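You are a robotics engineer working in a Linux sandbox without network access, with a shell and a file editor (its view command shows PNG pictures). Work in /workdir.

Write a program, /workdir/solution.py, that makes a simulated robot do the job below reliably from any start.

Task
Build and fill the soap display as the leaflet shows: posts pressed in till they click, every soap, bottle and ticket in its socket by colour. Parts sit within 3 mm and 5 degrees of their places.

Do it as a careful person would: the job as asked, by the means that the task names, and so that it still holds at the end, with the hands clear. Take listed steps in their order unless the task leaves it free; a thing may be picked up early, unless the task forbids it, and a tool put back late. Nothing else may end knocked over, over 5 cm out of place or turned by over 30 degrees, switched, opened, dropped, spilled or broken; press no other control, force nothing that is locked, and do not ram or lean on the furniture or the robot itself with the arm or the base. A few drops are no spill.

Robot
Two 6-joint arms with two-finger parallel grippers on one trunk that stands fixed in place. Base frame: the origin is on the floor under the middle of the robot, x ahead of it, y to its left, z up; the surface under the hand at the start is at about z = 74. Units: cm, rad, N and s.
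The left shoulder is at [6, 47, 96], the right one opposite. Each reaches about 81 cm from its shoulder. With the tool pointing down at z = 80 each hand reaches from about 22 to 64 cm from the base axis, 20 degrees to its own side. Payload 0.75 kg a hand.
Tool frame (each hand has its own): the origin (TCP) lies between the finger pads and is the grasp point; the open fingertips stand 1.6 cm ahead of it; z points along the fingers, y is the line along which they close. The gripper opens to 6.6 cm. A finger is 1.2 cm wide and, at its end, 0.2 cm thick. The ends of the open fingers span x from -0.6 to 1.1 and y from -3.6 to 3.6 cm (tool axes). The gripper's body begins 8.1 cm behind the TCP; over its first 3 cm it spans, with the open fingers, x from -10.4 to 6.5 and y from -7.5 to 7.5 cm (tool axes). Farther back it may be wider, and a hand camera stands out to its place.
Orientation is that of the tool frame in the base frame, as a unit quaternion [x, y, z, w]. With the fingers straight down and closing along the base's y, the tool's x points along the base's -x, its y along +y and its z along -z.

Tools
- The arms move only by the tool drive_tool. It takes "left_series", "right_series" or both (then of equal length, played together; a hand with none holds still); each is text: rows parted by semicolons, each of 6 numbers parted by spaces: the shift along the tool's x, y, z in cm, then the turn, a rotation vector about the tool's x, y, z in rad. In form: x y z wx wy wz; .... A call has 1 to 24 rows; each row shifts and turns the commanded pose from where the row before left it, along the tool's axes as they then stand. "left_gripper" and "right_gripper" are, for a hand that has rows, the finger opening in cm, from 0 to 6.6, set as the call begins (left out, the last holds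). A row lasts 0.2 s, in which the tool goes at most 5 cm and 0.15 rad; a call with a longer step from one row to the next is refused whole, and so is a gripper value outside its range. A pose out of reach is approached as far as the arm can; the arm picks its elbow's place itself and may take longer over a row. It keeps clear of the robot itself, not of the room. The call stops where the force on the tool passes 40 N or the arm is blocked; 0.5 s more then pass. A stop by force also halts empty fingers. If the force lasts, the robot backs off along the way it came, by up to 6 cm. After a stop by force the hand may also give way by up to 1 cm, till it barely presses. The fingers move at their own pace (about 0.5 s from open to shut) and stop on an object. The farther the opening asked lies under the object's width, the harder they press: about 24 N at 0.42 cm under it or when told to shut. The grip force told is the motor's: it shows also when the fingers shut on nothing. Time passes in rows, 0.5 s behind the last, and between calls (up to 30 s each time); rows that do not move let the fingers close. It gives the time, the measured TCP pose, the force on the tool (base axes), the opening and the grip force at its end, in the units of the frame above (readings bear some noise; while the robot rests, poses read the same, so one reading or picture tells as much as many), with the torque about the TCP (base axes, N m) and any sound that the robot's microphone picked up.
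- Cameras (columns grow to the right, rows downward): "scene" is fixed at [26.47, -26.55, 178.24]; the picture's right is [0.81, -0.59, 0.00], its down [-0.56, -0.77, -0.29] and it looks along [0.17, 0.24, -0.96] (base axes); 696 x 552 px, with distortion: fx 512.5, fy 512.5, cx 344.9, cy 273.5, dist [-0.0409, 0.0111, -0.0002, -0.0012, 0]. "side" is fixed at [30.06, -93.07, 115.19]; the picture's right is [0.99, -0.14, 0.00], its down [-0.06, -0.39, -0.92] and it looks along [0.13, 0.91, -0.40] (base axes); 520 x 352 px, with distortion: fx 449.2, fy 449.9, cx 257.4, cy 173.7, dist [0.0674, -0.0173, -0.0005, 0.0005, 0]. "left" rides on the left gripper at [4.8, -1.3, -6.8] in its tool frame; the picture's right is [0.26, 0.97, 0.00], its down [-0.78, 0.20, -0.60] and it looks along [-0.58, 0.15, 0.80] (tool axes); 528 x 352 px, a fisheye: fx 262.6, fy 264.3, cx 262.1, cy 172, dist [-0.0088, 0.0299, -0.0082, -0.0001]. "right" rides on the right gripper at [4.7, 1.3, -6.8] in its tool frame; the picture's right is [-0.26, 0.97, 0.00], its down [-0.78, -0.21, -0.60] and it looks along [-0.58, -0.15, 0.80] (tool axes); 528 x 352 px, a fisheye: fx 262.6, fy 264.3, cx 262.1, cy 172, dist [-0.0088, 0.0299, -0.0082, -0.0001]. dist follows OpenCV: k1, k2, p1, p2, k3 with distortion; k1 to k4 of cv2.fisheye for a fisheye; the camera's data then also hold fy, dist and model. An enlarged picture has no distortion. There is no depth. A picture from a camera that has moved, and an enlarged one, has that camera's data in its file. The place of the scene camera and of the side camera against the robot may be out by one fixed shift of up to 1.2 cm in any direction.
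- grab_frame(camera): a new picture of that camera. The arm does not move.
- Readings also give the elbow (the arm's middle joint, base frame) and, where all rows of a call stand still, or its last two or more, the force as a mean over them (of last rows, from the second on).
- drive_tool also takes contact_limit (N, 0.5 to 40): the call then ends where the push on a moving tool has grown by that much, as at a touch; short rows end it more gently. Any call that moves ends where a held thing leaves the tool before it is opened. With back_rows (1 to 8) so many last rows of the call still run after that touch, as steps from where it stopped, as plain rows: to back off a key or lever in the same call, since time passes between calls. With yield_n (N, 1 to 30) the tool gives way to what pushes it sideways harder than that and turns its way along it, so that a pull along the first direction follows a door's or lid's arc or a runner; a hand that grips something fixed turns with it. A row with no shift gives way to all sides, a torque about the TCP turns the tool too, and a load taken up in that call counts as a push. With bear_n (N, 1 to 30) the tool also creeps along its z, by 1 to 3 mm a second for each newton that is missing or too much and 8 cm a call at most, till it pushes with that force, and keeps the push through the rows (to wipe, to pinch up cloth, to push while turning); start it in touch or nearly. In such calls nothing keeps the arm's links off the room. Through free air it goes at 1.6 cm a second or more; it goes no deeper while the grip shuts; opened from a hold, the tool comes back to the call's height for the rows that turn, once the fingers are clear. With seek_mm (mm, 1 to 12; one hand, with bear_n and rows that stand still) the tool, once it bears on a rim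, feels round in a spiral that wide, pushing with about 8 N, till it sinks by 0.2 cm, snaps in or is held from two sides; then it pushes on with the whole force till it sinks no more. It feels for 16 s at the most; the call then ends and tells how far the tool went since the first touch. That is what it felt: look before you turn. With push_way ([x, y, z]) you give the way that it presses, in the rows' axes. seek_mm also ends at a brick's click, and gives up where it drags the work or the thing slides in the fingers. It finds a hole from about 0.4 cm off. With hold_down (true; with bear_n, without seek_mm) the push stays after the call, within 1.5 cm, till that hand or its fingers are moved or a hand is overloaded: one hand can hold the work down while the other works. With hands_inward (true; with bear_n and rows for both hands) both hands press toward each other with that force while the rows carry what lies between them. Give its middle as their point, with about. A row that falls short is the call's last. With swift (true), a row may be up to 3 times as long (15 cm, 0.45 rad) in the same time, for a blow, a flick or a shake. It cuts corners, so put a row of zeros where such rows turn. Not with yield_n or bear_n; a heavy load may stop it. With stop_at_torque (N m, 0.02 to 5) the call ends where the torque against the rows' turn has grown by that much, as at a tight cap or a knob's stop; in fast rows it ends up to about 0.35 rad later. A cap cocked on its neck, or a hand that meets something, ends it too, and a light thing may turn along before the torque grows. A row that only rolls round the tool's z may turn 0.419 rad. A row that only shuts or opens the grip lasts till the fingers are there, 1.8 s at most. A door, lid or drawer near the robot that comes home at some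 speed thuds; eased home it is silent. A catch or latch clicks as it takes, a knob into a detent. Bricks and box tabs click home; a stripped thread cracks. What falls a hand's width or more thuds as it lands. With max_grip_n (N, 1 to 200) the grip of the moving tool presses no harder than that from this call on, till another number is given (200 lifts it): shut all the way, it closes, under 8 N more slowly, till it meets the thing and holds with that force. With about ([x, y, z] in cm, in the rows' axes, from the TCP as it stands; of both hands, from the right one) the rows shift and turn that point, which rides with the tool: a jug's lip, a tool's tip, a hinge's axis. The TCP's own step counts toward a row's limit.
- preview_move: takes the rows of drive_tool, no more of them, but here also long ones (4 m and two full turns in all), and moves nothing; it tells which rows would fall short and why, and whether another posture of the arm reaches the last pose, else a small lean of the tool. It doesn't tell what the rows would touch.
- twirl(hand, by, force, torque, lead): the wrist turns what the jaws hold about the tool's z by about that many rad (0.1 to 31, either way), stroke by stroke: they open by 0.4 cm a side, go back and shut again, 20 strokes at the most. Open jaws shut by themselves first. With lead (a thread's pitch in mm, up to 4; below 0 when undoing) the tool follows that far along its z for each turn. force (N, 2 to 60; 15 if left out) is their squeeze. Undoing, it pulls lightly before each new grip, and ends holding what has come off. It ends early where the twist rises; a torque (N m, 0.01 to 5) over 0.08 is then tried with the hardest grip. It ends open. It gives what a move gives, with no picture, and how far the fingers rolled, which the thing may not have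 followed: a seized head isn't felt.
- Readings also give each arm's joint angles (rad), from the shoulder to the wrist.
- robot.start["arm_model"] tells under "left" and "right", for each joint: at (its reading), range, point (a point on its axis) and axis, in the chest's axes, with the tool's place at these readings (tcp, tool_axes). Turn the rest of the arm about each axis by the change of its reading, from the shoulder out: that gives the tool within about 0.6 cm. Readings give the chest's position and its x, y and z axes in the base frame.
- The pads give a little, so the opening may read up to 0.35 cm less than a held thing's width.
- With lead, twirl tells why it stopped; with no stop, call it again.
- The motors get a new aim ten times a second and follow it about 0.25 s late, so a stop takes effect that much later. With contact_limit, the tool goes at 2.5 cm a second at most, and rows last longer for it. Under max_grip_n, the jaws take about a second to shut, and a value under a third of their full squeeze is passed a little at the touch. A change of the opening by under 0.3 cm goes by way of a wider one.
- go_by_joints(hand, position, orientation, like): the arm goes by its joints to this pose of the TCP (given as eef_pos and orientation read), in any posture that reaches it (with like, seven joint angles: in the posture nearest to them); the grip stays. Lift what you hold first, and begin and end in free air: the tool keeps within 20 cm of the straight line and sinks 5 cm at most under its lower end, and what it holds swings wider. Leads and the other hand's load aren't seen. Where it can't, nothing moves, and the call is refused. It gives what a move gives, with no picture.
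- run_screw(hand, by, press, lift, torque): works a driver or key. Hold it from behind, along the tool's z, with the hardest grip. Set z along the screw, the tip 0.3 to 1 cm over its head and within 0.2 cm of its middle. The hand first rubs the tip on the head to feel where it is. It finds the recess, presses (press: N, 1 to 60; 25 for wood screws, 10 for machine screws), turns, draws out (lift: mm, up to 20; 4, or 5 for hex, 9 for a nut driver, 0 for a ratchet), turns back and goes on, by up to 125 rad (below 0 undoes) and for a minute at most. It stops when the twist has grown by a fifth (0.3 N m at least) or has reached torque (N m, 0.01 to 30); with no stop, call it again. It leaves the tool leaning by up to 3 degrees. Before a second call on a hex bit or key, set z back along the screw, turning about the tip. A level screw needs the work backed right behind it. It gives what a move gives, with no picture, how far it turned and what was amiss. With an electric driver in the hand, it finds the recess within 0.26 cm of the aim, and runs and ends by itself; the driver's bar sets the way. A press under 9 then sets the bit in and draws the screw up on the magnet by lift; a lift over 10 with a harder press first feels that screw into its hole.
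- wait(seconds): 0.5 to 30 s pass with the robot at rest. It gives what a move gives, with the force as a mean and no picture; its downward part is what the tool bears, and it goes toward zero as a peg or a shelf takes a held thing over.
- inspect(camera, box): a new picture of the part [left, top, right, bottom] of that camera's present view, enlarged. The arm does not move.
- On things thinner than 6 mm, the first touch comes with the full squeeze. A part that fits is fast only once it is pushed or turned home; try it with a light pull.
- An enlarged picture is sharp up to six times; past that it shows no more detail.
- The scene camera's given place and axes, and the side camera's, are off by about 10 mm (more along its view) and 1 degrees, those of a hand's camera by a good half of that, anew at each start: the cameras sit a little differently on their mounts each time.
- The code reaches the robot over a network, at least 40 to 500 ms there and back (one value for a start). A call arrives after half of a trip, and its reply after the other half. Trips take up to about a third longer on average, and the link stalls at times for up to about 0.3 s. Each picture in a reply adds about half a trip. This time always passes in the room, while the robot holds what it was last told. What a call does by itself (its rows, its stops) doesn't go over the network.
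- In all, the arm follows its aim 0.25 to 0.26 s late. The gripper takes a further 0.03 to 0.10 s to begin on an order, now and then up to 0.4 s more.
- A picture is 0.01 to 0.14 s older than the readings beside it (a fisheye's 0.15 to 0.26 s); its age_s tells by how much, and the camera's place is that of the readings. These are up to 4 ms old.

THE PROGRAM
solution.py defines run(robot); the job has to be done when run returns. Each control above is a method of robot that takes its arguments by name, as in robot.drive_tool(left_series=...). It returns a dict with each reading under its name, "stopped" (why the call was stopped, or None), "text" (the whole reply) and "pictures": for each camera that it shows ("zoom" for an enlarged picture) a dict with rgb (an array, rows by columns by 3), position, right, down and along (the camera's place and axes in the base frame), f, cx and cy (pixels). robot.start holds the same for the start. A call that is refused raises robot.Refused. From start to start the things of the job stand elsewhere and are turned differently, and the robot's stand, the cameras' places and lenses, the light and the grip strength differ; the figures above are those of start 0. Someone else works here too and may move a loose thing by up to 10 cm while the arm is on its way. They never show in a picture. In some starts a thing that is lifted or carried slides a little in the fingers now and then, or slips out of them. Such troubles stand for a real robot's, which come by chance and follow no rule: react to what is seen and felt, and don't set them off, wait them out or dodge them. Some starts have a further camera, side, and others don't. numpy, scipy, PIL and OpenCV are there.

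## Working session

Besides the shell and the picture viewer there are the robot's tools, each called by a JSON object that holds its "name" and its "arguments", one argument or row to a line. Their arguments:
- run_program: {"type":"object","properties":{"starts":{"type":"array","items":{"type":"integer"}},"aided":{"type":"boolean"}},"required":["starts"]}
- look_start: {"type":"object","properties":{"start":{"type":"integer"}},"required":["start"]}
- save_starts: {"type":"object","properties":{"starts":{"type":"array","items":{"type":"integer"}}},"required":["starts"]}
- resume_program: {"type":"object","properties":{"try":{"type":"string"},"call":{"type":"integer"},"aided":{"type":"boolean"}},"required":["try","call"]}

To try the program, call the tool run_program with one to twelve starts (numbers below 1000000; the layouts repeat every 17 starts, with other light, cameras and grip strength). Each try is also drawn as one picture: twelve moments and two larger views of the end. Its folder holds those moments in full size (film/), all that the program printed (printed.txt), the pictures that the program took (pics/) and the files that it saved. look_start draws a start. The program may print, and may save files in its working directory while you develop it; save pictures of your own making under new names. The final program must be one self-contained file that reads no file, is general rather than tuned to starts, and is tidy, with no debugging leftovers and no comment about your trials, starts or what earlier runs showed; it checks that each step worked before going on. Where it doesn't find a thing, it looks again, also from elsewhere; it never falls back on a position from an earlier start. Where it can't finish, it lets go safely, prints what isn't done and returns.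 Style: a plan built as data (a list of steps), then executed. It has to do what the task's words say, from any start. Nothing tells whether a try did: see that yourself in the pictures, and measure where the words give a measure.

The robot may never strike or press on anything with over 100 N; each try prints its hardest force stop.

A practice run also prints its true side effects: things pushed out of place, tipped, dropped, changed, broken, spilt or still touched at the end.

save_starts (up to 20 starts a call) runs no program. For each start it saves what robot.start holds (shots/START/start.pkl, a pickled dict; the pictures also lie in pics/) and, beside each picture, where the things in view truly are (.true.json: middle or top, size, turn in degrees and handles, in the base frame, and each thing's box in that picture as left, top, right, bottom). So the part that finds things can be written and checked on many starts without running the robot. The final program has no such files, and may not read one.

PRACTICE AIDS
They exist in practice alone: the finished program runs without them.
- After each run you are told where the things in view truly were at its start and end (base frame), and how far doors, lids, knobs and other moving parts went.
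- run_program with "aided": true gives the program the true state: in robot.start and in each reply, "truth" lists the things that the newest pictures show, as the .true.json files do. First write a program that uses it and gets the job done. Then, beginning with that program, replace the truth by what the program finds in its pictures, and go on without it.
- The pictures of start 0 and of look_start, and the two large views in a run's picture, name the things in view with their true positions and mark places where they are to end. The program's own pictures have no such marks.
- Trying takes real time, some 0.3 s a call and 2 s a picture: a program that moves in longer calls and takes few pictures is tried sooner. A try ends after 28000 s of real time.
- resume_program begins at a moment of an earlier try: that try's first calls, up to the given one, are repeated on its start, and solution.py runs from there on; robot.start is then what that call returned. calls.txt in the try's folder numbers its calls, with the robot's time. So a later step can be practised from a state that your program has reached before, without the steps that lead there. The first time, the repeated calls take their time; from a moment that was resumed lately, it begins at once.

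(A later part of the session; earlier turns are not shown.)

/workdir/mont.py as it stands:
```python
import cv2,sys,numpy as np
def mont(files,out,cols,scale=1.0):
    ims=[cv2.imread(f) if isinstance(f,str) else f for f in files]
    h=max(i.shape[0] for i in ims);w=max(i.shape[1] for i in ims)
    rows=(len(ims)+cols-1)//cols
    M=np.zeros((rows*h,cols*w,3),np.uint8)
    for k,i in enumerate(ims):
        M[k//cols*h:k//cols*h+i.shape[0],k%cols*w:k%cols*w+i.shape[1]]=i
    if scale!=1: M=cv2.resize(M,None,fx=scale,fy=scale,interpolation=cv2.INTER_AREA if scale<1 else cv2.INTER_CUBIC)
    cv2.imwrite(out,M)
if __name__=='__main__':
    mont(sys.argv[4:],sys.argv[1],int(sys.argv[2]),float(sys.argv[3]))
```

```bash
cd /workdir && cat src/a_geom.py src/b_kin.py src/c_parts.py
```

```text
import contextlib
import copy
import itertools
import math
from collections import Counter, namedtuple

import cv2
import numpy as np
from scipy.optimize import least_squares
from scipy.sparse.csgraph import dijkstra
from scipy.spatial.transform import Rotation

cv2.setNumThreads(1)

# ---------------------------------------------------------------- geometry (cm, rad)

EX, EY, EZ = np.eye(3)
CORNERS = np.array(list(itertools.product((-1, 1), repeat=3)), float)


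def unit(v):
    v = np.asarray(v, float)
    return v / np.maximum(np.linalg.norm(v, axis=-1, keepdims=True), 1e-12)


def norm(v):
    return float(np.linalg.norm(v))


def rot(vector):
    return cv2.Rodrigues(np.asarray(vector, float))[0]


def rotvec(R):
    return Rotation.from_matrix(R).as_rotvec()


def about(axis, angles):
    """Rotations about the axis number 0, 1 or 2."""
    i, j = (axis + 1) % 3, (axis + 2) % 3
    R = np.zeros((*np.shape(angles), 3, 3))
    R[..., axis, axis] = 1
    R[..., i, i] = R[..., j, j] = np.cos(angles)
    R[..., j, i] = np.sin(angles)
    R[..., i, j] = -R[..., j, i]
    return R


def about_y(angles):
    return about(1, angles)


def about_z(angles):
    return about(2, angles)


def pose(p=(0, 0, 0), R=np.eye(3)):
    T = np.zeros((*np.broadcast_shapes(np.shape(p)[:-1], np.shape(R)[:-2]), 4, 4))
    T[..., :3, :3], T[..., :3, 3], T[..., 3, 3] = R, p, 1
    return T


def inv(T):
    return np.linalg.inv(T)


def apply(T, points):
    return np.asarray(points, float) @ T[:3, :3].T + T[:3, 3]


def shifted(T, by):
    return pose(T[..., :3, 3] + by, T[..., :3, :3])


def turned(T, vector, centre):
    """T turned by a rotation vector about a point, both in the outer frame."""
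    R = rot(vector)
    return pose(centre + R @ (T[:3, 3] - centre), R @ T[:3, :3])


def nudged(T, step):
    """T shifted by step[:3] and turned about its own origin by step[3:], in outer axes."""
    return pose(T[:3, 3] + step[:3], rot(step[3:]) @ T[:3, :3])


def gap(A, B):
    """The step that nudges A to B."""
    turn = rotvec(B[..., :3, :3] @ np.swapaxes(A[..., :3, :3], -1, -2))
    return np.concatenate([B[..., :3, 3] - A[..., :3, 3], turn], -1)


def squared_up(R):
    """R tilted till the one of its axes that is nearest to the vertical is vertical."""
    up = R[:, np.abs(R[2]).argmax()]
    axis = np.cross(up * np.sign(up[2]), EZ)
    return rot(unit(axis) * math.asin(norm(axis))) @ R


def wrap(angle, period=2 * math.pi):
    return (angle + period / 2) % period - period / 2


def heading(v):
    return math.atan2(v[1], v[0])


def excess(value, free, unit_cost):
    """A cost that is nothing up to `free` and grows squarely from there, through 1 at `unit_cost`."""
    return np.maximum((value - free) / (unit_cost - free), 0) ** 2


def best_of(pairs):
    """Of some (merit, choice) pairs, the choice with the most merit."""
    return max(pairs, key=lambda pair: pair[0])[1]


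def box(x, y, z):
    """The pose and half sizes of the box that spans three ranges."""
    low, high = np.array([x, y, z], float).T
    return pose((low + high) / 2), np.abs(high - low) / 2


def stacked(boxes):
    return np.array([T for T, _ in boxes]), np.array([half for _, half in boxes])


def clearance(poses, halves, obstacles, cap=3.0):
    """For each row of box poses, a lower bound of the distance to the nearest of the stacked obstacles."""
    A, a = poses.reshape(-1, 4, 4), np.broadcast_to(halves, (*poses.shape[:-2], 3)).reshape(-1, 3)
    B, b = obstacles
    span_a, span_b = (np.einsum("nij,nj->ni", np.abs(T[:, :3, :3]), half) for T, half in ((A, a), (B, b)))
    near = np.ones((len(A), len(B)), bool)
    for k in range(3):
        near &= np.abs(A[:, k, 3, None] - B[:, k, 3]) < span_a[:, k, None] + span_b[:, k] + cap
    least = np.full(len(A), float(cap))
    pairs = np.argwhere(near)
    for start in range(0, len(pairs), 20000):
        i, j = pairs[start:start + 20000].T
        for crossed in (False, True):
            P, Q = A[i, :3, :3], B[j, :3, :3]
            axes = np.concatenate([P, Q], 2).transpose(0, 2, 1)
            if crossed:
                across = np.cross(axes[:, :3, None], axes[:, None, 3:]).reshape(-1, 9, 3)
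                axes = np.concatenate([axes, unit(across + 1e-7 * EZ)], 1)
            apart = (np.abs(axes @ (B[j, :3, 3:] - A[i, :3, 3:])) - np.abs(axes @ P) @ a[i, :, None]
                     - np.abs(axes @ Q) @ b[j, :, None]).max((1, 2))
            i, j, apart = i[apart < cap], j[apart < cap], apart[apart < cap]
        np.minimum.at(least, i, apart)
    return least.reshape(poses.shape[:-2]).min(-1)


# ---------------------------------------------------------------- arm kinematics

JOINTS = [0, 1, 3, 4, 5, 6]  # the third of the seven readings is a locked joint


class Chain:
    """Waist, shoulder, elbow and a roll-pitch-roll wrist, sized from the robot's own arm model."""

    def __init__(self, model, chest):
        points = np.array(model["point"], float)[JOINTS]
        at = np.array(model["at"], float)[JOINTS]
        self.limits = np.array(model["range"], float)[JOINTS]
        self.limits[1, 1] += 0.07  # the shoulder needs less margin than the rest, as it sags beyond its command
        mirror = float(np.sign(model["axis"][0][2]))
        self.signs = np.array([mirror, 1, 1, mirror, 1, mirror])
        self.zero = np.zeros(6)
        self.root = chest @ pose(points[1])
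        upper = about_z(-mirror * at[0]) @ (points[2] - points[1])
        self.upper = norm(upper)
        self.crook = math.atan2(upper[0], upper[2]) - at[1]
        self.fore = norm(points[4] - points[2])
        self.hand = norm(np.array(model["tcp"]) - points[4])

    def with_errors(self, errors):
        """The same chain with six offsets to its joint readings and six to its mounting."""
        chain = copy.copy(self)
        chain.zero, chain.root = errors[:6], nudged(self.root, errors[6:12])
        return chain

    def frames(self, q):
        """The poses of the upper arm at the shoulder, the forearm at the elbow, and the tool."""
        q = np.moveaxis((q + self.zero) * self.signs, -1, 0)
        waist, shoulder = self.root[:3, :3] @ about_z(q[0]), self.root[:3, 3]
        upper = waist @ about_y(q[1] + self.crook)
        fore = waist @ about_y(q[1] + q[2]) @ about_z(q[3])
        tool = fore @ about_y(q[4]) @ about_z(q[5])
        elbow = shoulder + self.upper * upper[..., 2]
        tcp = elbow + self.fore * fore[..., 2] + self.hand * tool[..., 2]
        return pose(shoulder, upper), pose(elbow, fore), pose(tcp, tool)

    def forward(self, q):
        return self.frames(q)[2]

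    def axes(self, q):
        """The tool pose, a point on each joint's axis, and the axes."""
        upper, fore, tool = self.frames(q)
        points = np.array([upper[:3, 3]] * 2 + [fore[:3, 3]] + [apply(tool, -self.hand * EZ)] * 3)
        axes = np.array([self.root[:3, 2], upper[:3, 1], upper[:3, 1], fore[:3, 2], fore[:3, 1], tool[:3, 2]])
        return tool, points, axes * self.signs[:, None]

    def jacobian(self, q):
        tool, points, axes = self.axes(q)
        return np.vstack([np.cross(axes, tool[:3, 3] - points).T, axes.T])

    def weight(self, q):
        """The torque (N m) that the arm's own weight puts on each joint."""
        tool, points, axes = self.axes(q)
        masses = ((0.9, points[2], 2), (0.5, points[3], 3), (0.8, apply(tool, (-1, 0, -10)), 6))
        return sum(0.0981 * mass * np.sum(np.cross(EZ, centre - points) * axes, 1) * (np.arange(6) < joints)
                   for mass, centre, joints in masses)

    def postures(self, T):
        """Both joint sets, wrist flipped and not, for each tool pose; the arm is straight where it falls short."""
        T = inv(self.root) @ T
        x, y, z = np.moveaxis(T[..., :3, 3] - self.hand * T[..., :3, 2], -1, 0)
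        cosine = (x * x + y * y + z * z - self.upper ** 2 - self.fore ** 2) / (2 * self.upper * self.fore)
        waist, bend = np.arctan2(y, x), np.arccos(np.clip(cosine, -1, 1))
        lean = np.arctan2(np.hypot(x, y), z) - np.arctan2(self.fore * np.sin(bend), self.upper + self.fore * np.cos(bend))
        W = about_y(-lean - bend) @ about_z(-waist) @ T[..., :3, :3]
        pitch = np.arccos(np.clip(W[..., 2, 2], -1, 1))
        first, last = np.arctan2(W[..., 1, 2], W[..., 0, 2]), np.arctan2(W[..., 2, 1], -W[..., 2, 0])
        both = [np.stack([waist, lean - self.crook, bend + self.crook, wrap(first + flip), sign * pitch, wrap(last + flip)], -1)
                for flip, sign in ((0, 1), (math.pi, -1))]
        return np.stack(both, -2) * self.signs - self.zero

    def nearest(self, T, q):
        return min(self.postures(T), key=lambda other: norm(other - q))

    def room(self, q):
        """How far the joints are from their limits and the elbow from straight."""
        room = np.minimum(q - self.limits[:, 0], self.limits[:, 1] - q).min(-1)
        return np.minimum(room, q[..., 2] - self.crook - 0.25)

    def strain(self, q):
        """The cost of working in a posture: stretched out, near a limit, or with a straight wrist."""
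        room, pitch = self.room(q), np.minimum(np.abs(q[..., 4]), np.abs(q[..., 4] + self.zero[4]))
        cost = excess(q[..., 2] - self.crook, 1.3, 0.6) + excess(room, 0.4, 0.18) + excess(pitch, 0.7, 0.35)
        return np.where((room > 0.1) & (pitch > 0.2), cost, np.inf)


def finger_boxes(opening):
    """The fingers as flights of steps: x range, inner and outer face, z range."""
    steps = (((-0.3, 1.0), 0.0, 0.4, (1.1, 1.6)), ((-0.6, 1.2), 0.0, 0.65, (0.4, 1.1)), ((-1.0, 1.4), 0.0, 1.05, (-0.6, 0.4)),
             ((-1.4, 1.6), 0.1, 1.6, (-1.5, -0.6)), ((-2.3, 2.0), 0.2, 2.5, (-3.2, -1.5)), ((-3.3, 2.5), 0.3, 2.8, (-8.1, -3.2)))
    return [box(x, (side * (opening / 2 + inner), side * (opening / 2 + outer)), z)
            for x, inner, outer, z in steps for side in (-1, 1)]


def finger_hulls(opening):
    """The fingers more coarsely."""
    steps = (((-3.3, 2.5), 2.8, (-8.1, -1.5)), ((-1.4, 1.6), 1.6, (-1.5, 1.6)))
    return [box(x, (side * opening / 2, side * (opening / 2 + outer)), z) for x, outer, z in steps for side in (-1, 1)]


PALM_BOXES = [box((-4.4, 2.8), (-7.7, 7.7), (-11.6, -7.9)), box((-3.6, 3.3), (-3.1, 3.1), (-23.0, -11.6)),
              box((-12.2, -3.6), (-2.7, 2.7), (-15.0, -9.2))]
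CAMERA_BOX = box((2.8, 6.8), (-2.9, 2.9), (-11.0, -6.3))
FOREARM_BOX, UPPER_ARM_BOX = box((-3.5, 3.5), (-4.2, 4.2), (-3, 30)), box((-4, 6), (-5, 5), (0, 33))
BEAM_BOX = box((-15, 17), (-60, 60), (60, 83))
PEDESTAL_BOXES = [box((-15, 15), (39 * side, 55 * side), (60, 98)) for side in (-1, 1)]


def hand_boxes(opening):
    return finger_boxes(opening) + PALM_BOXES + [CAMERA_BOX]


# ---------------------------------------------------------------- the kit

TABLE = 74.0
OUTLINE, CREASE, RIM, PRINT = range(4)  # sorts of edge


class Shape:
    """A rigid part: solid blocks, and points along its edges with the two faces that meet there."""

    def __init__(self, spacing):
        self.spacing = spacing
        self.blocks = []
        self.drums = []
        self.hulls = []
        self.edges = np.zeros((0, 10))

    def edge(self, a, b, face, other, sort=OUTLINE):
        count = max(3, int(norm(b - a) / self.spacing))
        points = a + np.outer((np.arange(count) + 0.8) / (count + 0.6), b - a)
        self.edges = np.vstack([self.edges, np.c_[points, np.tile([*face, *other, sort], (count, 1))]])

    def block(self, middle, size, joined=()):
        """A box; `joined` lists its faces (axis, sign) that lie against another block."""
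        middle, half = np.array(middle, float), np.array(size) / 2
        self.blocks.append((middle, half))
        self.hulls.append((middle + CORNERS * half, None))
        E = np.eye(3)
        for k, s, t in itertools.product(range(3), (-1, 1), (-1, 1)):
            i, j = (k + 1) % 3, (k + 2) % 3
            if (i, s) not in joined and (j, t) not in joined:
                centre = middle + (s * E[i] + t * E[j]) * half
                self.edge(centre - E[k] * half, centre + E[k] * half, s * E[i], t * E[j])
        return self

    def erase(self, middle, size):
        """Drop the edge points where two blocks meet flush."""
        self.edges = self.edges[np.any(np.abs(self.edges[:, :3] - middle) > np.array(size) / 2, axis=1)]

    def frame(self, middle, size, face, sort):
        """A rectangle in a face: a pocket's rim or a label's border."""
        half, axes = np.array(size) / 2, np.eye(3)[face == 0]
        for out, along in (axes, -axes, axes[::-1], -axes[::-1]):
            self.edge(middle + (out - along) * half, middle + (out + along) * half, face, -out, sort)

    def pocket(self, middle, size):
        self.frame(middle, (*size, 0), EZ, RIM)

    def ring(self, middle, radii, face, sort):
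        axes = np.eye(3)[face == 0]
        for way in about_z(np.arange(24) * math.pi / 12)[:, :2, 0]:
            out = unit(way / radii) @ axes
            self.edges = np.vstack([self.edges, [*(middle + way * radii @ axes), *face, *(out if sort == OUTLINE else -out), sort]])

    def drum(self, low, high, radius, paint=None):
        self.drums.append((low, high, radius, paint))
        self.blocks.append((EZ * (low + high) / 2, np.array([0.9 * radius, 0.9 * radius, (high - low) / 2])))
        circle = radius * np.array([about_z(a)[:, 0] for a in np.arange(12) * math.pi / 6])
        self.hulls.append((np.vstack([circle + low * EZ, circle + high * EZ]), paint))
        return self


# The base's frame lies in its top face, x to the right and y to the back; parts have theirs in their foot.
SUPPORT_SLOTS = [(-12.3, 2.6), (12.3, 2.6)]
POST_HOLES = [(-8.0, 6.6), (8.0, 6.6)]
COLUMNS = [-11.2, -5.6, 0.0, 5.6, 11.2]
SOAP_ROW, TICKET_ROW = -2.9, -6.7
BOTTLE_WELLS = [-8.1, -2.7, 2.7, 8.1]


def kit():
    base = Shape(0.8).block((0, 0, -1.1), (29.0, 16.4, 2.2))
    for (sx, sy), (px, py) in zip(SUPPORT_SLOTS, POST_HOLES):
        base.pocket((sx, sy, 0), (1.28, 3.28))
        base.pocket((px, py, 0), (1.28, 1.06))
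    for x in COLUMNS:
        base.pocket((x, SOAP_ROW, 0), (4.16, 2.76))
        base.pocket((x, TICKET_ROW, 0), (3.4, 0.6))
    shelf = Shape(0.7).block((0, 0, 0.9), (28.4, 5.2, 1.8))
    for x, _ in SUPPORT_SLOTS:
        shelf.pocket((x, 0, 1.8), (1.32, 3.32))
    for x in BOTTLE_WELLS:
        shelf.ring((x, 0, 1.8), 1.68, EZ, RIM)
    support = Shape(0.3).block((0, 0, 2.75), (1.2, 5.2, 5.5))
    support.block((0, 0, -0.55), (1.2, 3.2, 1.1), joined=[(2, 1)]).block((0, 0, 6.05), (1.2, 3.2, 1.1), joined=[(2, -1)])
    support.erase((0, 0, 2.75), (2.0, 3.2, 5.6))
    post = Shape(0.4).block((0, 0, 9.65), (1.6, 1.4, 19.3)).block((0, 0, -0.6), (1.2, 1.0, 1.2), joined=[(2, 1)])
    post.erase((0, 0, 19.3), (2.0, 2.0, 0.1))
    for y in (-0.525, 0.525):
        post.block((0, y, 20.4), (1.6, 0.35, 2.2), joined=[(2, -1)])
    bottle = Shape(0.3).drum(0, 6.6, 1.6).drum(7.6, 9.2, 1.05, "teal")
    for height, radius, face in ((0.08, 1.55, -EZ), (7.6, 1.05, -EZ), (9.2, 1.05, EZ)):
        bottle.ring(height * EZ, radius, face, OUTLINE)
    soap, ticket = Shape(0.35).block((0, 0, 3.3), (4.0, 2.6, 6.6)), Shape(0.2).block((0, 0, 1.7), (3.3, 0.5, 3.4))
    for face in (EY, -EY):
        soap.ring(1.3 * face + 4.15 * EZ, (1.05, 0.77), face, PRINT)
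        ticket.frame(0.25 * face + 2.2 * EZ, (2.73, 0, 1.23), face, PRINT)
    leaflet = Shape(1.5).block((0, 0.1, 14.85), (42.0, 0.2, 29.7))
    return {"base": base, "shelf": shelf, "support": support, "post": post, "bottle": bottle, "leaflet": leaflet,
            "soap": soap, "ticket": ticket, "header": Shape(0.6).block((0, 0, 3.5), (22.0, 0.6, 7.0)),
            "rack": Shape(0.8).block((0, 0, 0.7), (18.4, 5.2, 1.4)),
            "stand": Shape(0.8).block((0, 0, 1.0), (12.0, 3.2, 2.0))}


SHAPES = kit()


class Thing:
    def __init__(self, kind, paint, T=None):
        self.kind, self.paint, self.T = kind, paint, T
        self.shape = SHAPES[kind]
        self.paints = [own or paint for _, own in self.shape.hulls]

    def __repr__(self):
        return f"{self.paint} {self.kind}"

    def boxes(self, T=None):
        T = self.T if T is None else T
        return [(T @ pose(middle), half) for middle, half in self.shape.blocks]

    def corners(self, T=None):
        return np.vstack([apply(frame, CORNERS * half) for frame, half in self.boxes(T)])

    def middle(self):
        return apply(self.T, self.shape.blocks[0][0])

    def resting(self, R, xy, level=TABLE):
        """The pose in which it lies, turned by R, with its middle over xy."""
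        lowest = min((points @ R[2]).min() for points, _ in self.shape.hulls)
        return pose([*(xy[:2] - R[:2] @ self.shape.blocks[0][0]), level - lowest], R)
```

```bash
cd /workdir && cat src/e_survey.py src/h_bench.py
```

```text
# ---------------------------------------------------------------- finding things from above

UPRIGHT, ON_FACE, ON_SIDE, UPTURNED = np.eye(3), rot(EX * math.pi / 2), rot(EY * math.pi / 2), rot(EX * math.pi)


def paint_on(image, view, thing, T, value=None, offset=0, shrink=1):
    """Draw a thing's silhouette; without a value, each of its hulls gets its own number."""
    hulls = [apply(T, points) for points, _ in thing.shape.hulls]
    for i in np.argsort([-norm(hull.mean(0) - view.T[:3, 3]) for hull in hulls]):
        pixels = (view.project(hulls[i]) + 0.5) / shrink - 0.5 - offset
        cv2.fillConvexPoly(image, cv2.convexHull(np.int32(8 * pixels)), int(i + 1) if value is None else value, shift=3)


def disc(radius):
    return cv2.getStructuringElement(cv2.MORPH_ELLIPSE, (2 * int(radius) + 1,) * 2)


class Overview(View):
    """The fixed camera's pictures joined into one that looks straight down from the same place."""

    SCALE = 9  # pixels to a cm of table
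    FAR_LEFT, EXTENT = np.array([115.0, 80.0]), (150, 104)

    def __init__(self, views):
        eye = views[0].T[:3, 3]
        f, centre = self.SCALE * (eye[2] - TABLE), self.SCALE * (self.FAR_LEFT - eye[:2])
        columns, rows = np.meshgrid(*(np.arange(self.SCALE * n) / self.SCALE for n in self.EXTENT))
        self.x, self.y = np.float32(self.FAR_LEFT[0] - rows), np.float32(self.FAR_LEFT[1] - columns)
        points = np.dstack([self.x, self.y, np.full(rows.shape, TABLE)])[1::3, 1::3]
        rgb = np.zeros((*rows.shape, 3), np.uint8)
        for view in views:
            pixels = cv2.resize(view.project(points), None, fx=3, fy=3)
            seen = view.shows(pixels, 1)
            rgb[seen] = view.sample(pixels, view.rgb)[seen]
        self.seen = rgb.any(2)
        middle = (np.abs(self.x - 50) < 20) & (np.abs(self.y) < 35) & self.seen
        super().__init__({"rgb": rgb, "position": eye, "right": -EY, "down": -EX, "along": -EZ,
                          "f": f, "cx": centre[1], "cy": centre[0]}, commonest_grey(rgb[middle][::7]))
        self.maps = {}

    def evidence(self, paint):
        if paint not in self.maps:
            self.maps[paint] = np.float32(likeness(self.colours, paint))
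            if paint == "white":
                self.maps[paint] *= ramp(np.log(self.colours[..., 0]), 0.17, 0.3)
        return self.maps[paint]

    def covered(self, things, by=0.2):
        mask = np.zeros(self.seen.shape, np.uint8)
        for thing in things:
            paint_on(mask, self, thing, thing.T, 1)
        return cv2.dilate(mask, disc(by * self.SCALE)) > 0

    def clutter(self, where):
        """Boxes round whatever else stands in a part of the picture."""
        a, b, light = np.moveaxis(np.log(self.colours) @ OPPONENT.T, -1, 0)
        odd = np.uint8(where & ((np.hypot(a, b) > 0.25) | (light < -0.55) | (light > 0.25)))
        odd = cv2.morphologyEx(cv2.morphologyEx(odd, cv2.MORPH_CLOSE, disc(4)), cv2.MORPH_OPEN, disc(9))
        boxes = []
        for outline in cv2.findContours(odd, cv2.RETR_EXTERNAL, cv2.CHAIN_APPROX_SIMPLE)[0]:
            middle, size, turn = cv2.minAreaRect(np.float32(self.on_level(outline[:, 0], TABLE + 1)[:, :2]))
            boxes.append((pose([*middle, TABLE + 2.5], about_z(math.radians(turn))), np.array([*size, 5]) / 2))
        return boxes

    def match(self, thing, rests, where, count=3):
        """The best poses (score, T) of a thing's silhouette on its paint, given its ways (R, level) to rest."""
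        paints = thing.paints
        size = np.sort(2 * thing.shape.blocks[0][1])
        shrink = 6 if size[1] > 20 else 3 if size[2] > 10 and size[1] > 3 else 2 if size[2] > 4 else 1
        maps = {paint: cv2.resize(self.evidence(paint) * where, None, fx=1 / shrink, fy=1 / shrink,
                                  interpolation=cv2.INTER_AREA) for paint in set(paints)}
        blobs = cv2.morphologyEx(np.uint8(self.evidence(paints[-1]) * where > 0.5), cv2.MORPH_CLOSE, disc(3))
        stats = cv2.connectedComponentsWithStats(blobs)[2][1:]
        area = stats[:, 4] / self.SCALE ** 2
        stats = stats[(area > min(0.3 * size[0], 0.06 * size[1]) * size[2]) & (area < 7 * size[1] * size[2])]
        found = []
        for left, top, width, height, _ in stats[np.argsort(-stats[:, 4])[:10]]:
            centre = np.array([left + width / 2, top + height / 2])
            for R, level in rests:
                xy = self.on_level(centre, level + np.abs(R[2]) @ thing.shape.blocks[0][1])
                round_one = thing.shape.drums and R[2, 2] > 0.9
                poses = [thing.resting(about_z(yaw) @ R, xy, level)
                         for yaw in np.arange(0, 0.01 if round_one else 2 * math.pi, 1.1 / min(size[2], 25))]
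                found.append(max((self.slide(thing, T, paints, maps, shrink, np.array([width, height]) / 2 + 40)
                                  for T in poses), key=lambda f: f[0]))
        return sorted(found, key=lambda f: -f[0])[:count]

    def slide(self, thing, T, paints, maps, shrink, reach):
        pixels = self.project(apply(T, np.vstack([points for points, _ in thing.shape.hulls]))) / shrink
        corner = np.floor(pixels.min(0)) - 5
        labels = np.zeros(np.int32(pixels.max(0) + 7 - corner)[::-1], np.uint8)
        paint_on(labels, self, thing, T, None, corner, shrink)
        reach = np.int32(reach / shrink)
        score, body = 0, 1 if len(maps) == 1 else 0.3 if thing.paint == "white" else 0.65  # white shows poorly
        for paint, image in maps.items():
            inside = np.float32(np.isin(labels, [i + 1 for i, p in enumerate(paints) if p == paint]))
            around = cv2.dilate(inside, disc(4)) - inside
            window = cv2.warpAffine(image, np.c_[np.eye(2), reach - corner], tuple(labels.shape[::-1] + 2 * reach),
                                    flags=cv2.INTER_NEAREST)
            share = body if paint == thing.paint else 1 - body
            score += share * cv2.matchTemplate(window, inside / (inside.sum() + 1) - around / (around.sum() + 1), cv2.TM_CCORR)
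        _, best, _, place = cv2.minMaxLoc(score)
        middle = apply(T, thing.shape.blocks[0][0])
        return best, shifted(T, self.on_level(self.project(middle) + shrink * (place - reach), middle[2]) - middle)


# ---------------------------------------------------------------- what is known of the bench

COLOURS = ["pink", "yellow", "green", "blue", "purple"]  # the leaflet's order, from the left
TABLE_BOX = box((15, 120), (-150, 70), (TABLE - 20, TABLE - 0.15))
IN_HOLDER, HOLDER_DEPTHS = TABLE + 0.4, {"header": 1.6, "ticket": 1.0}

# what to look for, large things first: kind, paint, and how it is laid out
INVENTORY = ([("leaflet", "white", rot(-0.53 * EX), TABLE + 1), ("base", "wood", UPRIGHT, TABLE),
              ("shelf", "wood", UPRIGHT, TABLE), ("header", "teal", UPRIGHT, IN_HOLDER)]
             + [("support", "wood", ON_SIDE, TABLE)] * 2
             + [("soap", colour, UPRIGHT, TABLE) for colour in COLOURS]
             + [("bottle", colour, UPRIGHT, TABLE) for colour in ("orange", "orange", "white", "white")]
             + [("post", "white", ON_FACE, TABLE)] * 2 + [("rack", "dark", UPRIGHT, TABLE)]
             + [("ticket", colour, UPRIGHT, IN_HOLDER) for colour in COLOURS])

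# the ways in which a part can come to rest
RESTS = {"soap": [UPRIGHT, ON_FACE, ON_SIDE], "bottle": [UPRIGHT, ON_FACE], "ticket": [UPRIGHT, ON_FACE],
         "support": [ON_SIDE, ON_FACE], "post": [ON_FACE, ON_SIDE], "shelf": [UPRIGHT, ON_FACE, UPTURNED],
         "header": [UPRIGHT, ON_FACE]}


def on_its_level(thing, shift, turn):
    """The covariance of a thing that may lie somewhat shifted and turned, but neither higher nor tilted."""
    turn = 0.002 if thing.shape.drums and abs(thing.T[2, 2]) > 0.9 else turn
    return spread([shift, shift, 0.02], [0.002, 0.002, turn], pose(thing.middle()), thing.T[:3, 3])


def end_for_end(thing, T):
    corners = thing.corners(T)
    return turned(T, math.pi * EZ, (corners.max(0) + corners.min(0)) / 2)


def twins(thing, T):
    """The other poses in which a part has about the outline that it has at T."""
    corners, quarters = thing.corners(np.eye(4)), (1, 2, 3) if thing.kind == "ticket" else (2,)
    return [T @ turned(np.eye(4), n * math.pi / 2 * EY, (corners.max(0) + corners.min(0)) / 2) for n in quarters]


class SceneCamera:
    def __init__(self, robot):
        self.robot = robot
        self.whole = View(robot.start["pictures"]["scene"])

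    def picture(self, frame=None):
        if frame is None:
            view = View(self.robot.grab_frame(camera="scene")["pictures"]["scene"], self.whole.grey)
        else:
            view = View(self.robot.inspect(camera="scene", box=frame)["pictures"]["zoom"], self.whole.grey)
        view.T = self.whole.T
        return view

    def close_up(self, points):
        """An enlarged picture round some points, or None where they are out of view."""
        if self.whole.shows(self.whole.project(points)).mean() < 0.5:
            return None
        return self.picture(self.whole.frame_round(points, self.whole.size))

    def overview(self):
        """The whole view, sharpened where the arms can reach."""
        tiles = [(x, y, TABLE) + CORNERS * (12, 16, 0) for x in (34, 58) for y in (-32, 0, 32)]
        return Overview([view for view in [self.picture(), *map(self.close_up, tiles)] if view])


class Bench:
    def __init__(self, robot):
        self.scene = SceneCamera(robot)
        self.things, self.clutter = [], []
        self.seated = {}  # parts, with their poses in the base's frame
        self.missing = {}  # parts, with the room that they took up when last seen

    def all(self, kind):
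        return [thing for thing in self.things if thing.kind == kind]

    def lookalikes(self, thing):
        return [other for other in self.things
                if other is not thing and (other.kind == "leaflet" or set(other.paints) & set(thing.paints))]

    def survey(self):
        """Find everything, and the scene camera's true height and tilt."""
        top = self.scene.overview()
        self.things, self.missing = [], {}
        for kind, paint, R, level in INVENTORY:
            thing = Thing(kind, paint)
            where = top.seen & ~top.covered(self.lookalikes(thing))
            if kind == "ticket":
                where &= top.covered(self.all("rack"), 2.5)
            found = top.match(thing, [(R, level)], where & ((top.x < 82) | (kind == "leaflet")))
            if found and found[0][0] > 0.15:
                thing.T = found[0][1]
                self.things.append(thing)
            elif kind in ("leaflet", "base", "header", "rack"):
                raise Trouble(f"the {thing} is not to be seen")
            else:
                thing.T = self.base.T
                self.missing[thing] = []
            if kind == "base":
                self.base = thing
                self.level_camera(top)
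        header, = self.all("header")
        free = {thing: on_its_level(thing, 0.5, 0.08) for thing in self.things}
        free.update({top: spread([0.01, 0.01, 1], [0.02, 0.02, 1e-4]), self.things[0]: spread(1.5, 0.1)})
        Fit([top], self.things, free, self.things, reaches=(9, 5, 3))
        self.things.append(Thing("stand", "dark", shifted(header.T, (TABLE - IN_HOLDER) * EZ)))
        straight_down = pose(self.scene.whole.T[:3, 3], np.c_[-EY, -EX, -EZ])
        self.scene.whole.T, self.scene.whole.grey = top.T @ inv(straight_down) @ self.scene.whole.T, top.grey
        self.top = top
        corners = np.vstack([thing.corners() for thing in self.things[1:]])
        self.near_edge, self.left_edge = corners[:, 0].min(), corners[:, 1].max()
        self.clutter = top.clutter(top.seen & ~top.covered(self.things, 1.5) & (top.x > self.near_edge)
                                   & (top.x < 78) & (top.y < self.left_edge))
        for thing in self.all("support"):
            if thing.T[1, 2] > 0:  # its ends look alike; the one on the right counts as its top
                thing.T = end_for_end(thing, thing.T)
        for thing in self.all("post"):
            self.tell_ends(thing, self.scene.close_up(thing.corners()), on_its_level(thing, 0.4, 0.04))

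    def adjust(self, views, things, free, priors=None, carriers=None):
        """Fit things to pictures, whose cameras may disagree a little; give the share of the contours that they bear out."""
        cameras = [view.T for view in views]
        free = {**free, **{view: spread(0.08, 0.002) for view in views if len(views) > 1}}
        fit = Fit(views, things, free, self.things, priors, carriers)
        if not isinstance(views[0], Overview): snap(fit, views, "s")
        for view, T in zip(views, cameras):
            view.T = T
        return fit.support()[0]

    def locate(self, views, thing, covariance, caution=0.002):
        """Seek a thing near its supposed pose and adjust it; give the share of its contour that was found."""
        prior = thing.T
        search(thing, covariance, contours(views, [thing], self.things), caution)
        return self.adjust(views, [thing], {thing: covariance}, {thing: prior})

    def locate_display(self, views, shift, turn):
        """Adjust the base to some pictures; give the share of the whole display's contour that they bear out."""
        search(self.base, on_its_level(self.base, shift, turn), contours(views, self.display(), self.things))
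        self.follow_base()
        free = {part: spread(0.1, 0.005) for part in self.seated}
        free[self.base] = on_its_level(self.base, 0.2, 0.02)
        share = self.adjust(views, self.display(), free, carriers=dict.fromkeys(self.seated, self.base))
        self.follow_base()
        return share

    def find_display(self, top):
        """Find the display in an overview, also if it has been moved far."""
        was = self.base.T
        fits = [(0.45, was), (self.locate_display([top], 1.0, 0.1) + 0.05, self.base.T)]
        if fits[1][0] < 0.75:
            starts = [T for _, T in top.match(self.base, [(UPRIGHT, TABLE)], top.seen & (top.x < 82), 2)]
            starts += [end_for_end(self.base, T) for T in starts] + [shifted(was, 3 * about_z(a)[:, 0]) for a in range(6)]
            for self.base.T in starts:
                self.follow_base()
                fits.append((self.locate_display([top], 1.5, 0.15), self.base.T))
        self.base.T = best_of(fits)
        log("  display", np.round([f[0] for f in fits], 2), gap(was, self.base.T)[[0, 1, 5]])
        self.follow_base()

    def guesses(self, top, thing):
        """For each place where an overview may show a missing part, the poses in which it could lie there."""
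        tops = [part.corners()[:, 2].max() for kind in ("base", "shelf", "rack") for part in self.all(kind)]
        levels, taken = {TABLE, *np.round(tops, 1)}, [step for _, step in self.done()]
        where = top.seen & ~top.covered(self.lookalikes(thing)) & (np.hypot(top.x - 40, top.y / 1.5) < 42)
        found = top.match(thing, list(itertools.product(RESTS[thing.kind], levels)), where, 40)
        dropped = [thing.resting(squared_up(thing.T[:3, :3]), thing.middle(), level) for level in (IN_HOLDER, *levels)]
        seats = [self.base.T @ pose(step.seat) for step in PLAN if step[:2] == (thing.kind, thing.paint) and step not in taken]
        leaning = [nudged(T, np.r_[0.7 * EZ, 0.45 * about_z(a)[:, 0]]) for T in seats for a in np.arange(8) * math.pi / 4]
        local, halves = stacked(thing.boxes(np.eye(4)))

        def borne(candidates, sunk):
            return [T for T in candidates if -sunk < clearance(T @ local, halves, stacked([TABLE_BOX, *self.standing()])) < 0.5]

        poses = (borne([T for score, T in found if score > 0.2], 0.7) + borne([thing.T], 1.8) + borne(dropped[1:], 0.7)
                 + borne(dropped[:1] * (thing.kind in HOLDER_DEPTHS), 1.8) + seats + leaning * bool(halves.max() < 5))
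        for _ in range(4):
            if poses:
                places = top.project([apply(T, thing.shape.blocks[0][0]) for T in poses])
                here = np.linalg.norm(places - places[0], axis=1) < 4 * top.SCALE
                yield list(itertools.compress(poses, here))
                poses = list(itertools.compress(poses, ~here))

    def lose(self, thing):
        self.things.remove(thing)
        self.seated.pop(thing, None)
        self.missing[thing] = thing.boxes()

    def done(self):
        """The seated parts, each with its step."""
        return [(thing, step) for step in PLAN for thing, T in self.seated.items() if np.allclose(T[:3, 3], step.seat)]

    def tell_ends(self, thing, view, covariance):
        """Fit a thing as it was found and turned end for end, and keep the better fit."""
        fits = []
        for thing.T in (thing.T, end_for_end(thing, thing.T)):
            fits.append((self.locate([view], thing, covariance), thing.T))
        thing.T = best_of(fits)
        log("ends", thing, [round(float(f[0]), 2) for f in fits], thing.T[:3, 2])

    def level_camera(self, top):
        """Take the camera's height from the size in which it shows the base."""
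        self.tell_ends(self.base, top, spread([0.6, 0.6, 2], [0.01, 0.01, 0.05]))
        rise = (TABLE + 2.2 - self.base.T[2, 3]) * EZ
        top.T, self.base.T = shifted(top.T, rise), pose(self.base.T[:3, 3] + rise, about_z(heading(self.base.T[:3, 0])))

    def display(self):
        return [self.base, *self.seated]

    def loose(self):
        return [thing for thing in self.things if thing.kind in HOLDS and thing not in self.display()]

    def standing(self, but=()):
        return self.clutter + [b for thing in self.things if thing not in but for b in thing.boxes()]

    def obstacles(self, but=()):
        return [TABLE_BOX, BEAM_BOX, *self.standing(but), *itertools.chain(*self.missing.values())]

    def overhang(self, thing, poses):
        """How far a thing at these poses would stand out of the part of the table on which the kit was laid."""
        corners = poses[..., :3, :3] @ thing.corners(np.eye(4)).T + poses[..., :3, 3:]
        return np.maximum(self.near_edge - corners[..., 0, :].min(-1), corners[..., 1, :].max(-1) - self.left_edge)

    @contextlib.contextmanager
    def imagined(self):
        """Whatever is changed within is put back afterwards."""
        poses, seated = [thing.T for thing in self.things], dict(self.seated)
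        try:
            yield
        finally:
            self.seated = seated
            for thing, T in zip(self.things, poses):
                thing.T = T

    def aboard(self):
        """The seated parts and those that have fallen on the display, with their poses in the base's frame."""
        back, half = inv(self.base.T), self.base.shape.blocks[0][1]
        return {**self.seated, **{thing: back @ thing.T for thing in self.loose()
                                  if np.all(np.abs(apply(back, thing.middle())[:2]) < half[:2])}}

    def follow_base(self, aboard=None):
        for thing, T in (aboard or self.seated).items():
            thing.T = self.base.T @ T

    def move_base(self, T):
        aboard, self.base.T = self.aboard(), T
        self.follow_base(aboard)
```

```bash
cd /workdir && cat dev/survey.py dev/lib.py dev/rec.py dev/ed.py
```

```text
# regression test of the survey on all recorded starts: python3 dev/survey.py [pattern]
import os;os.environ['OMP_NUM_THREADS']=os.environ['OPENBLAS_NUM_THREADS']='1'
exec(open('/workdir/dev/lib.py').read())
from multiprocessing import Pool
LOG=[]
def log(*a): LOG.append(a)
def bench_of(run):
    r=Seq(run,0);r.start=Replay.dec(None,pickle.load(open(f'/workdir/runs/{run}/calls.pkl','rb'))[2]);return Bench(r)
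_match=Overview.match
def match(s,thing,*a,**k):
    f=_match(s,thing,*a,**k);SC.append((thing.kind,thing.paint,[x[0] for x in f]+[0,0]));return f
Overview.match=match;SC=[]
def one(run):
    SC.clear();LOG.clear()
    try: b=bench_of(run);b.survey()
    except Exception as e: return run,None,repr(e),None
    cv2.imwrite(f'/workdir/v/sv_{run}.jpg',plan_pic(b,sc=.4)[:260,:400])
    return run,list(SC),[(t.kind,t.paint,t.T) for t in b.things],(list(map(repr,b.missing)),[l[2] for l in LOG if l[0]=='ends'],b.clutter)
if __name__=='__main__':
    runs={d.split('start')[1]:os.path.basename(d) for d in sorted(glob.glob('/workdir/runs/%s'%(sys.argv[1:] or ['*'])[0])) if int(os.path.basename(d)[:3])>=15 and '018_' not in d}
    with Pool(2) as P: R=P.map(one,list(runs.values()),1) if runs else pickle.load(open('/tmp/survey.pkl','rb'))
    pickle.dump(R,open('/tmp/survey.pkl','wb'));print(len(R),'starts')
    for run,sc,th,x in R:
        if not sc or x[0]: print(run,th if not sc else x[0])
    for key in dict.fromkeys((k,p) for k,p,_ in R[-1][1]):
        S=[([s[0] for k,p,s in sc if (k,p)==key][-1],[s[1] for k,p,s in sc if (k,p)==key][-1],run[-3:]) for run,sc,*_ in R if sc]
        print('%-7s %-7s'%key,'low',['%.2f/%s'%(a,r) for a,b,r in sorted(S)[:3]],'margin',['%.2f/%s'%(a-b,r) for a,b,r in sorted(S,key=lambda s:s[0]-s[1])[:3]])
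    for i in range(3): print('ends',sorted((round(abs(x[1][i][0]-x[1][i][1]),2),run[-3:]) for run,sc,th,x in R if sc)[:5])
import glob,pickle,sys,os,json
for _f in sorted(glob.glob('/workdir/src/*.py')): exec(compile(open(_f).read(),_f,'exec'))
exec(compile(open('/workdir/dev/rec.py').read(),'rec','exec'))
print=builtins.print
def log(*a): print(*a)
def snap(*a): pass
sys.path.insert(0,'/workdir')
from mont import mont
np.set_printoptions(precision=3,suppress=True,linewidth=200)
def calls(run):
    f=open(glob.glob(f'/workdir/runs/*{run}')[0]+'/calls.pkl','rb');out=[]
    while True:
        try: out.append(pickle.load(f))
        except Exception: return out
def pic(c,cam=None):
    p=c[2]['pictures'];p=dict(p[cam] if cam else list(p.values())[0])
    p['rgb']=cv2.imdecode(p['rgb'],1);return p
def show(p,level=150):
    i=(p['rgb'] if isinstance(p,dict) else p)[:,:,::-1].astype(float); return np.ascontiguousarray(np.clip(i*level/np.percentile(i,80),0,255).astype(np.uint8))
def chains(st):
    ch=pose(st['chest position'],np.array(st['chest axes']).T)
    return {s:Chain(st['arm_model'][s],ch) for s in('left','right')}
def readT(r,s): return pose(r[s+'_eef_pos'],Rotation.from_quat(r[s+'_orientation']).as_matrix())
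def draw(fit,view,scale=1):
    im=cv2.resize(show(view.rgb),None,fx=scale,fy=scale,interpolation=cv2.INTER_CUBIC)
    for c in fit.contours:
        if c.view is view:
            for p,b in zip(view.project(apply(c.thing.T,c.points)),c.belief):
                cv2.circle(im,tuple((((p+.5)*scale-.5)*8).astype(int)),8,(0,255,0) if b>.4 else (0,0,255),-1,cv2.LINE_AA,3)
    return im
def truth_things(tr):
    out=[]
    for t in tr:
        n=t['name'].split();R=about_z(np.radians(t['yaw']));c=np.array(t['centre'])
        foot=c-[0,0,t['size'][2]/2]
        if n[-1]=='base': out.append(Thing('base','wood',pose(c+[0,0,1.1],R)))
        elif n[-1]=='shelf': out.append(Thing('shelf','wood',pose(foot,R)))
        elif n[-1]=='board': out.append(Thing('header','teal',pose(foot,R)))
        elif n[-1]=='box': out.append(Thing('soap',n[0],pose(foot,R)))
        elif n[-1]=='ticket': out.append(Thing('ticket',n[0],pose(foot,R)))
    return out
def readq(ch,r,h):
    T=readT(r,h);q=np.array(r[h+'_joint angles'])[JOINTS]
    W=np.r_[[1/.006]*3,[1/.0006]*3];J=ch.jacobian(q)*W[:,None]
    return q+np.linalg.solve(J.T@J+np.eye(6)/.0004**2,J.T@(W*gap(ch.forward(q),T)))
def rect(v,O,a,b,ra,rb,s,gam=1):
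    A,B=np.meshgrid(np.arange(*ra,1/s),np.arange(*rb,1/s));im=v.sample(v.project(np.array(O,float)+A[...,None]*a+B[...,None]*b),v.rgb)
    im=np.clip((im[...,::-1]/150.)**gam*255,0,255).astype(np.uint8).copy()
    for i in range(int(np.ceil(ra[0])),int(ra[1])+1):
        for j in range(int(np.ceil(rb[0])),int(rb[1])+1):
            if s>8 or i%10==j%10==0: cv2.circle(im,(int((i-ra[0])*s),int((j-rb[0])*s)),2 if i%5==0 and j%5==0 else int(s>15),(0,0,255) if i==0 or j==0 else (0,255,255),-1)
    return im
class Replay:
    """replays recorded calls in order (skipping those of other names)"""
    class Refused(Exception): pass
    def __init__(s,run):
        s.C=calls(run);s.i=0;s.start=s.dec(s.C[0][2])
    def dec(s,r):
        r=dict(r)
        if r.get('pictures'): r['pictures']={c:dict(p,rgb=cv2.imdecode(p['rgb'],1)) for c,p in r['pictures'].items()}
        return r
    def __getattr__(s,name):
        def call(**k):
            s.i+=1
            while s.C[s.i][0]!=name: s.i+=1
            return s.dec(s.C[s.i][2])
        return call
def state(s,name='cal',cls=None): return load(cls or Handler,None,sorted(glob.glob(f'/workdir/runs/*{s}/state_{name}.pkl'))[-1])
def plan_pic(b,extra=(),bg=True,sc=.45):
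    top=b.top;im=show(top.rgb) if bg else np.full(top.rgb.shape,200,np.uint8)
    for boxes,col in [(b.clutter,(0,0,255)),([x for t in b.things for x in t.boxes()],(0,120,0))]+list(extra):
        for T,h in boxes:
            P=apply(T,CORNERS*h);P[:,2]=TABLE
            cv2.polylines(im,[cv2.convexHull(np.int32(top.project(P)))],True,col,2)
    return cv2.resize(im[250:,250:],None,fx=sc,fy=sc,interpolation=cv2.INTER_AREA)
class Pics:
    """a robot that hands out the pictures taken just before call n"""
    def __init__(s,C,n):
        s.P={};i=n
        while C[i][0] in('grab_frame','inspect'): s.P[C[i][1]['camera']]=C[i];i-=1
    def grab_frame(s,camera,box=None): return {'pictures':{camera:pic(s.P[camera]),'zoom':pic(s.P[camera])}}
    inspect=grab_frame
def at_state(run,n,C=None):
    w=load(Job,None,glob.glob(f'/workdir/runs/*{run}')[0]+f'/state_{n}.pkl');r=Pics(C or calls(run),n)
    for o in (*w.arms,w.bench.scene): o.robot=r
    V={}
    for a in w.arms:
        if a.side in r.P: V[a.side]=a.view();V[a.side].hidden_by+=w.other(a).boxes()
    if 'scene' in r.P: V['scene']=w.bench.scene.picture();V['scene'].hidden_by=w.arms[0].boxes()+w.arms[1].boxes()
    return w,V
def states(run): return sorted(int(f.split('_')[-1][:-4]) for f in glob.glob(f'/workdir/runs/*{run}/state_[0-9]*.pkl'))
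class Seq:
    """hands out the recorded replies after call n, in order"""
    class Refused(Exception): pass
    def __init__(s,run,n):
        s.f=open(glob.glob(f'/workdir/runs/*{run}')[-1]+'/calls.pkl','rb');s.n=n
        for _ in range(n+1): pickle.load(s.f)
    def __getattr__(s,name):
        def call(**k):
            while True:
                c=pickle.load(s.f);s.n+=1
                if c[0]==name and c[1].get('camera')==k.get('camera'): return Replay.dec(None,c[2])
        return call
def top_at(run,st,n):
    w=state(run,st,Job);w.bench.scene.robot=Seq(run,n);return w,w.bench.scene.overview()


# ---- development recorder
import pickle, time, builtins, traceback, sys, os
class Rec:
    def __init__(self, robot, n=0):
        global REC
        REC=self
        self._r=robot; self.start=robot.start; self.Refused=robot.Refused; self.truth=None
        self._f=open('calls.pkl','wb'); self.n=n; self.t=0; self._save('start',{},robot.start)
    def _save(self,name,k,r):
        r=dict(r)
        if r.get('pictures'):
            r['pictures']={c:dict(p,rgb=cv2.imencode('.png',p['rgb'],[cv2.IMWRITE_PNG_COMPRESSION,1])[1]) for c,p in r['pictures'].items()}
        pickle.dump((name,k,r),self._f); self._f.flush()
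    def __getattr__(self,name):
        fn=getattr(self._r,name)
        def call(**k):
            if time.time()-_t0>CAP: raise TimeoutError('cap')
            r=fn(**k); self.n+=1; self.t=r.get('time',self.t); self._save(name,k,r); self.truth=r.get('truth',self.truth)
            if r.get('stopped'): log('  !!',name,r.get('stopped'))
            for key in r:
                if 'out of reach' in key: log('  !!',r[key])
            return r
        return call
CAP=3900;_logf=None;REC=None;_t0=time.time()
def log(*a):
    global _logf
    if _logf is None: _logf=open('log.txt','w')
    with np.printoptions(precision=3,suppress=True,linewidth=250):
        builtins.print('[%d %.0f]'%((REC.n,REC.t) if REC else (0,0)),*[round(float(x),3) if isinstance(x,float) else x for x in a],file=_logf,flush=True)
class _P(pickle.Pickler):
    def persistent_id(s,o):
        if isinstance(o,Rec): return ('robot',)
        if isinstance(o,Shape): return ('shape',[k for k,v in SHAPES.items() if v is o][0])
        if isinstance(o,type) and globals().get(o.__name__) is o and o.__module__==Rec.__module__: return ('class',o.__name__)
class _U(pickle.Unpickler):
    def persistent_load(s,i):
        if i==('class','FixedCamera'): return SceneCamera
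        return REC if i[0]=='robot' else SHAPES[i[1]] if i[0]=='shape' else globals()[i[1]]
def save(w,name=None):
    if not name: w.bench.top=None
    top=getattr(w.bench,'top',None)
    if top: top.maps={}
    with open('state_%s.pkl'%(name or REC.n),'wb') as f: _P(f).dump((REC.n,w.__dict__))
    log('saved',name or '','real %.0f'%(time.time()-_t0),truth_note(w))
def load(cls,robot,path):
    r=Rec(robot) if robot else None
    n,d=_U(open(path,'rb')).load();w=cls.__new__(cls);w.__dict__.update(d)
    if r: r.n=n
    w.planner=Planner(w.arms,w.bench)
    if not isinstance(getattr(w.bench,'missing',[]),dict): w.bench.missing={t:[] for t in getattr(w.bench,'missing',[])}
    for a in w.arms: a.sounds='';a.chain.limits[1,1]=a.nominal.limits[1,1]=1.22173+.07
    if not hasattr(w.arms[0],'lens'):
        f=open(os.path.dirname(path)+'/calls.pkl','rb');C=[pickle.load(f) for _ in range(n)]
        for a in w.arms:
            V=[View(dict(c[2]['pictures'][a.side],rgb=cv2.imdecode(c[2]['pictures'][a.side]['rgb'],1))) for c in C if c[0]=='grab_frame' and c[1]['camera']==a.side]
            a.lens=V[0];a.lens.grey=np.median([v.grey for v in V],axis=0)
    return w
def show(p,level=150):
    i=(p['rgb'] if isinstance(p,dict) else p)[:,:,::-1].astype(float); return np.ascontiguousarray(np.clip(i*level/np.percentile(i,80),0,255).astype(np.uint8))
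def draw(fit,view,scale=1):
    im=cv2.resize(show(view.rgb),None,fx=scale,fy=scale,interpolation=cv2.INTER_CUBIC)
    for c in fit.contours:
        if c.view is view:
            for p,b in zip(view.project(apply(c.thing.T,c.points)),c.belief):
                cv2.circle(im,tuple((((p+.5)*scale-.5)*8).astype(int)),6,(0,255,0) if b>.4 else (0,0,255),-1,cv2.LINE_AA,3)
    return im
def snap(fit,views,name):
    os.makedirs('fit',exist_ok=True)
    for i,v in enumerate(views): cv2.imwrite('fit/%04d_%s_%d.jpg'%(REC.n,name,i),draw(fit,v))
def truth_note(w):
    if not REC.truth: return ''
    B=[t for t in REC.truth if t['name']=='display base']
    if not B or not w.bench.seated: return ''
    B=pose(np.array(B[0]['centre'])+1.1*EZ,about_z(np.radians(B[0]['yaw'])));x,T=list(w.bench.seated.items())[-1]
    c=(x.corners(T).max(0)+x.corners(T).min(0))/2
    t=min(REC.truth,key=lambda t:norm(apply(inv(B),t['centre'])-c))
    e=apply(inv(B),t['centre'])-c
    return 'TRUTH %s %s tilt %s'%(t['name'],e.round(1),t.get('tilt')) if norm(e)<2 else ''
def resume(robot):
    """load the saved state that fits the robot's present readings"""
    import glob,json
    key=json.load(open('/workdir/dev/resume.json'))
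    return load(Job,robot,key)
def print(*a): log('PRINT',*a)
def reload(robot,path):
    w=load(Job,robot,path)
    for k in('setbacks','actions','strokes'): w.__dict__.setdefault(k,Counter())
    w.__dict__.setdefault('arranged_for',None);pass
    for a in w.arms: a.rested=False;a.__dict__.setdefault('as_taken',a.in_hand)
    return w
def finish(w,fn):
    try: fn()
    except Exception: log(traceback.format_exc())
    try:
        w.withdraw();log('DONE; undone:',[(s.paint,s.kind) for s in w.undone()])
    except Exception: log(traceback.format_exc())
def ed(f,*pairs):
    import glob
    p=glob.glob(f'/workdir/src/{f}*')[0] if '/' not in f else f
    s=open(p).read()
    for a,b in zip(pairs[::2],pairs[1::2]):
        if isinstance(a,tuple):
            i=s.index(a[0]);j=s.index(a[1],i) if a[1] else len(s);s=s[:i]+b+s[j:]
        else:
            assert s.count(a)==1,(s.count(a),a)
            s=s.replace(a,b)
    open(p,'w').write(s)
```

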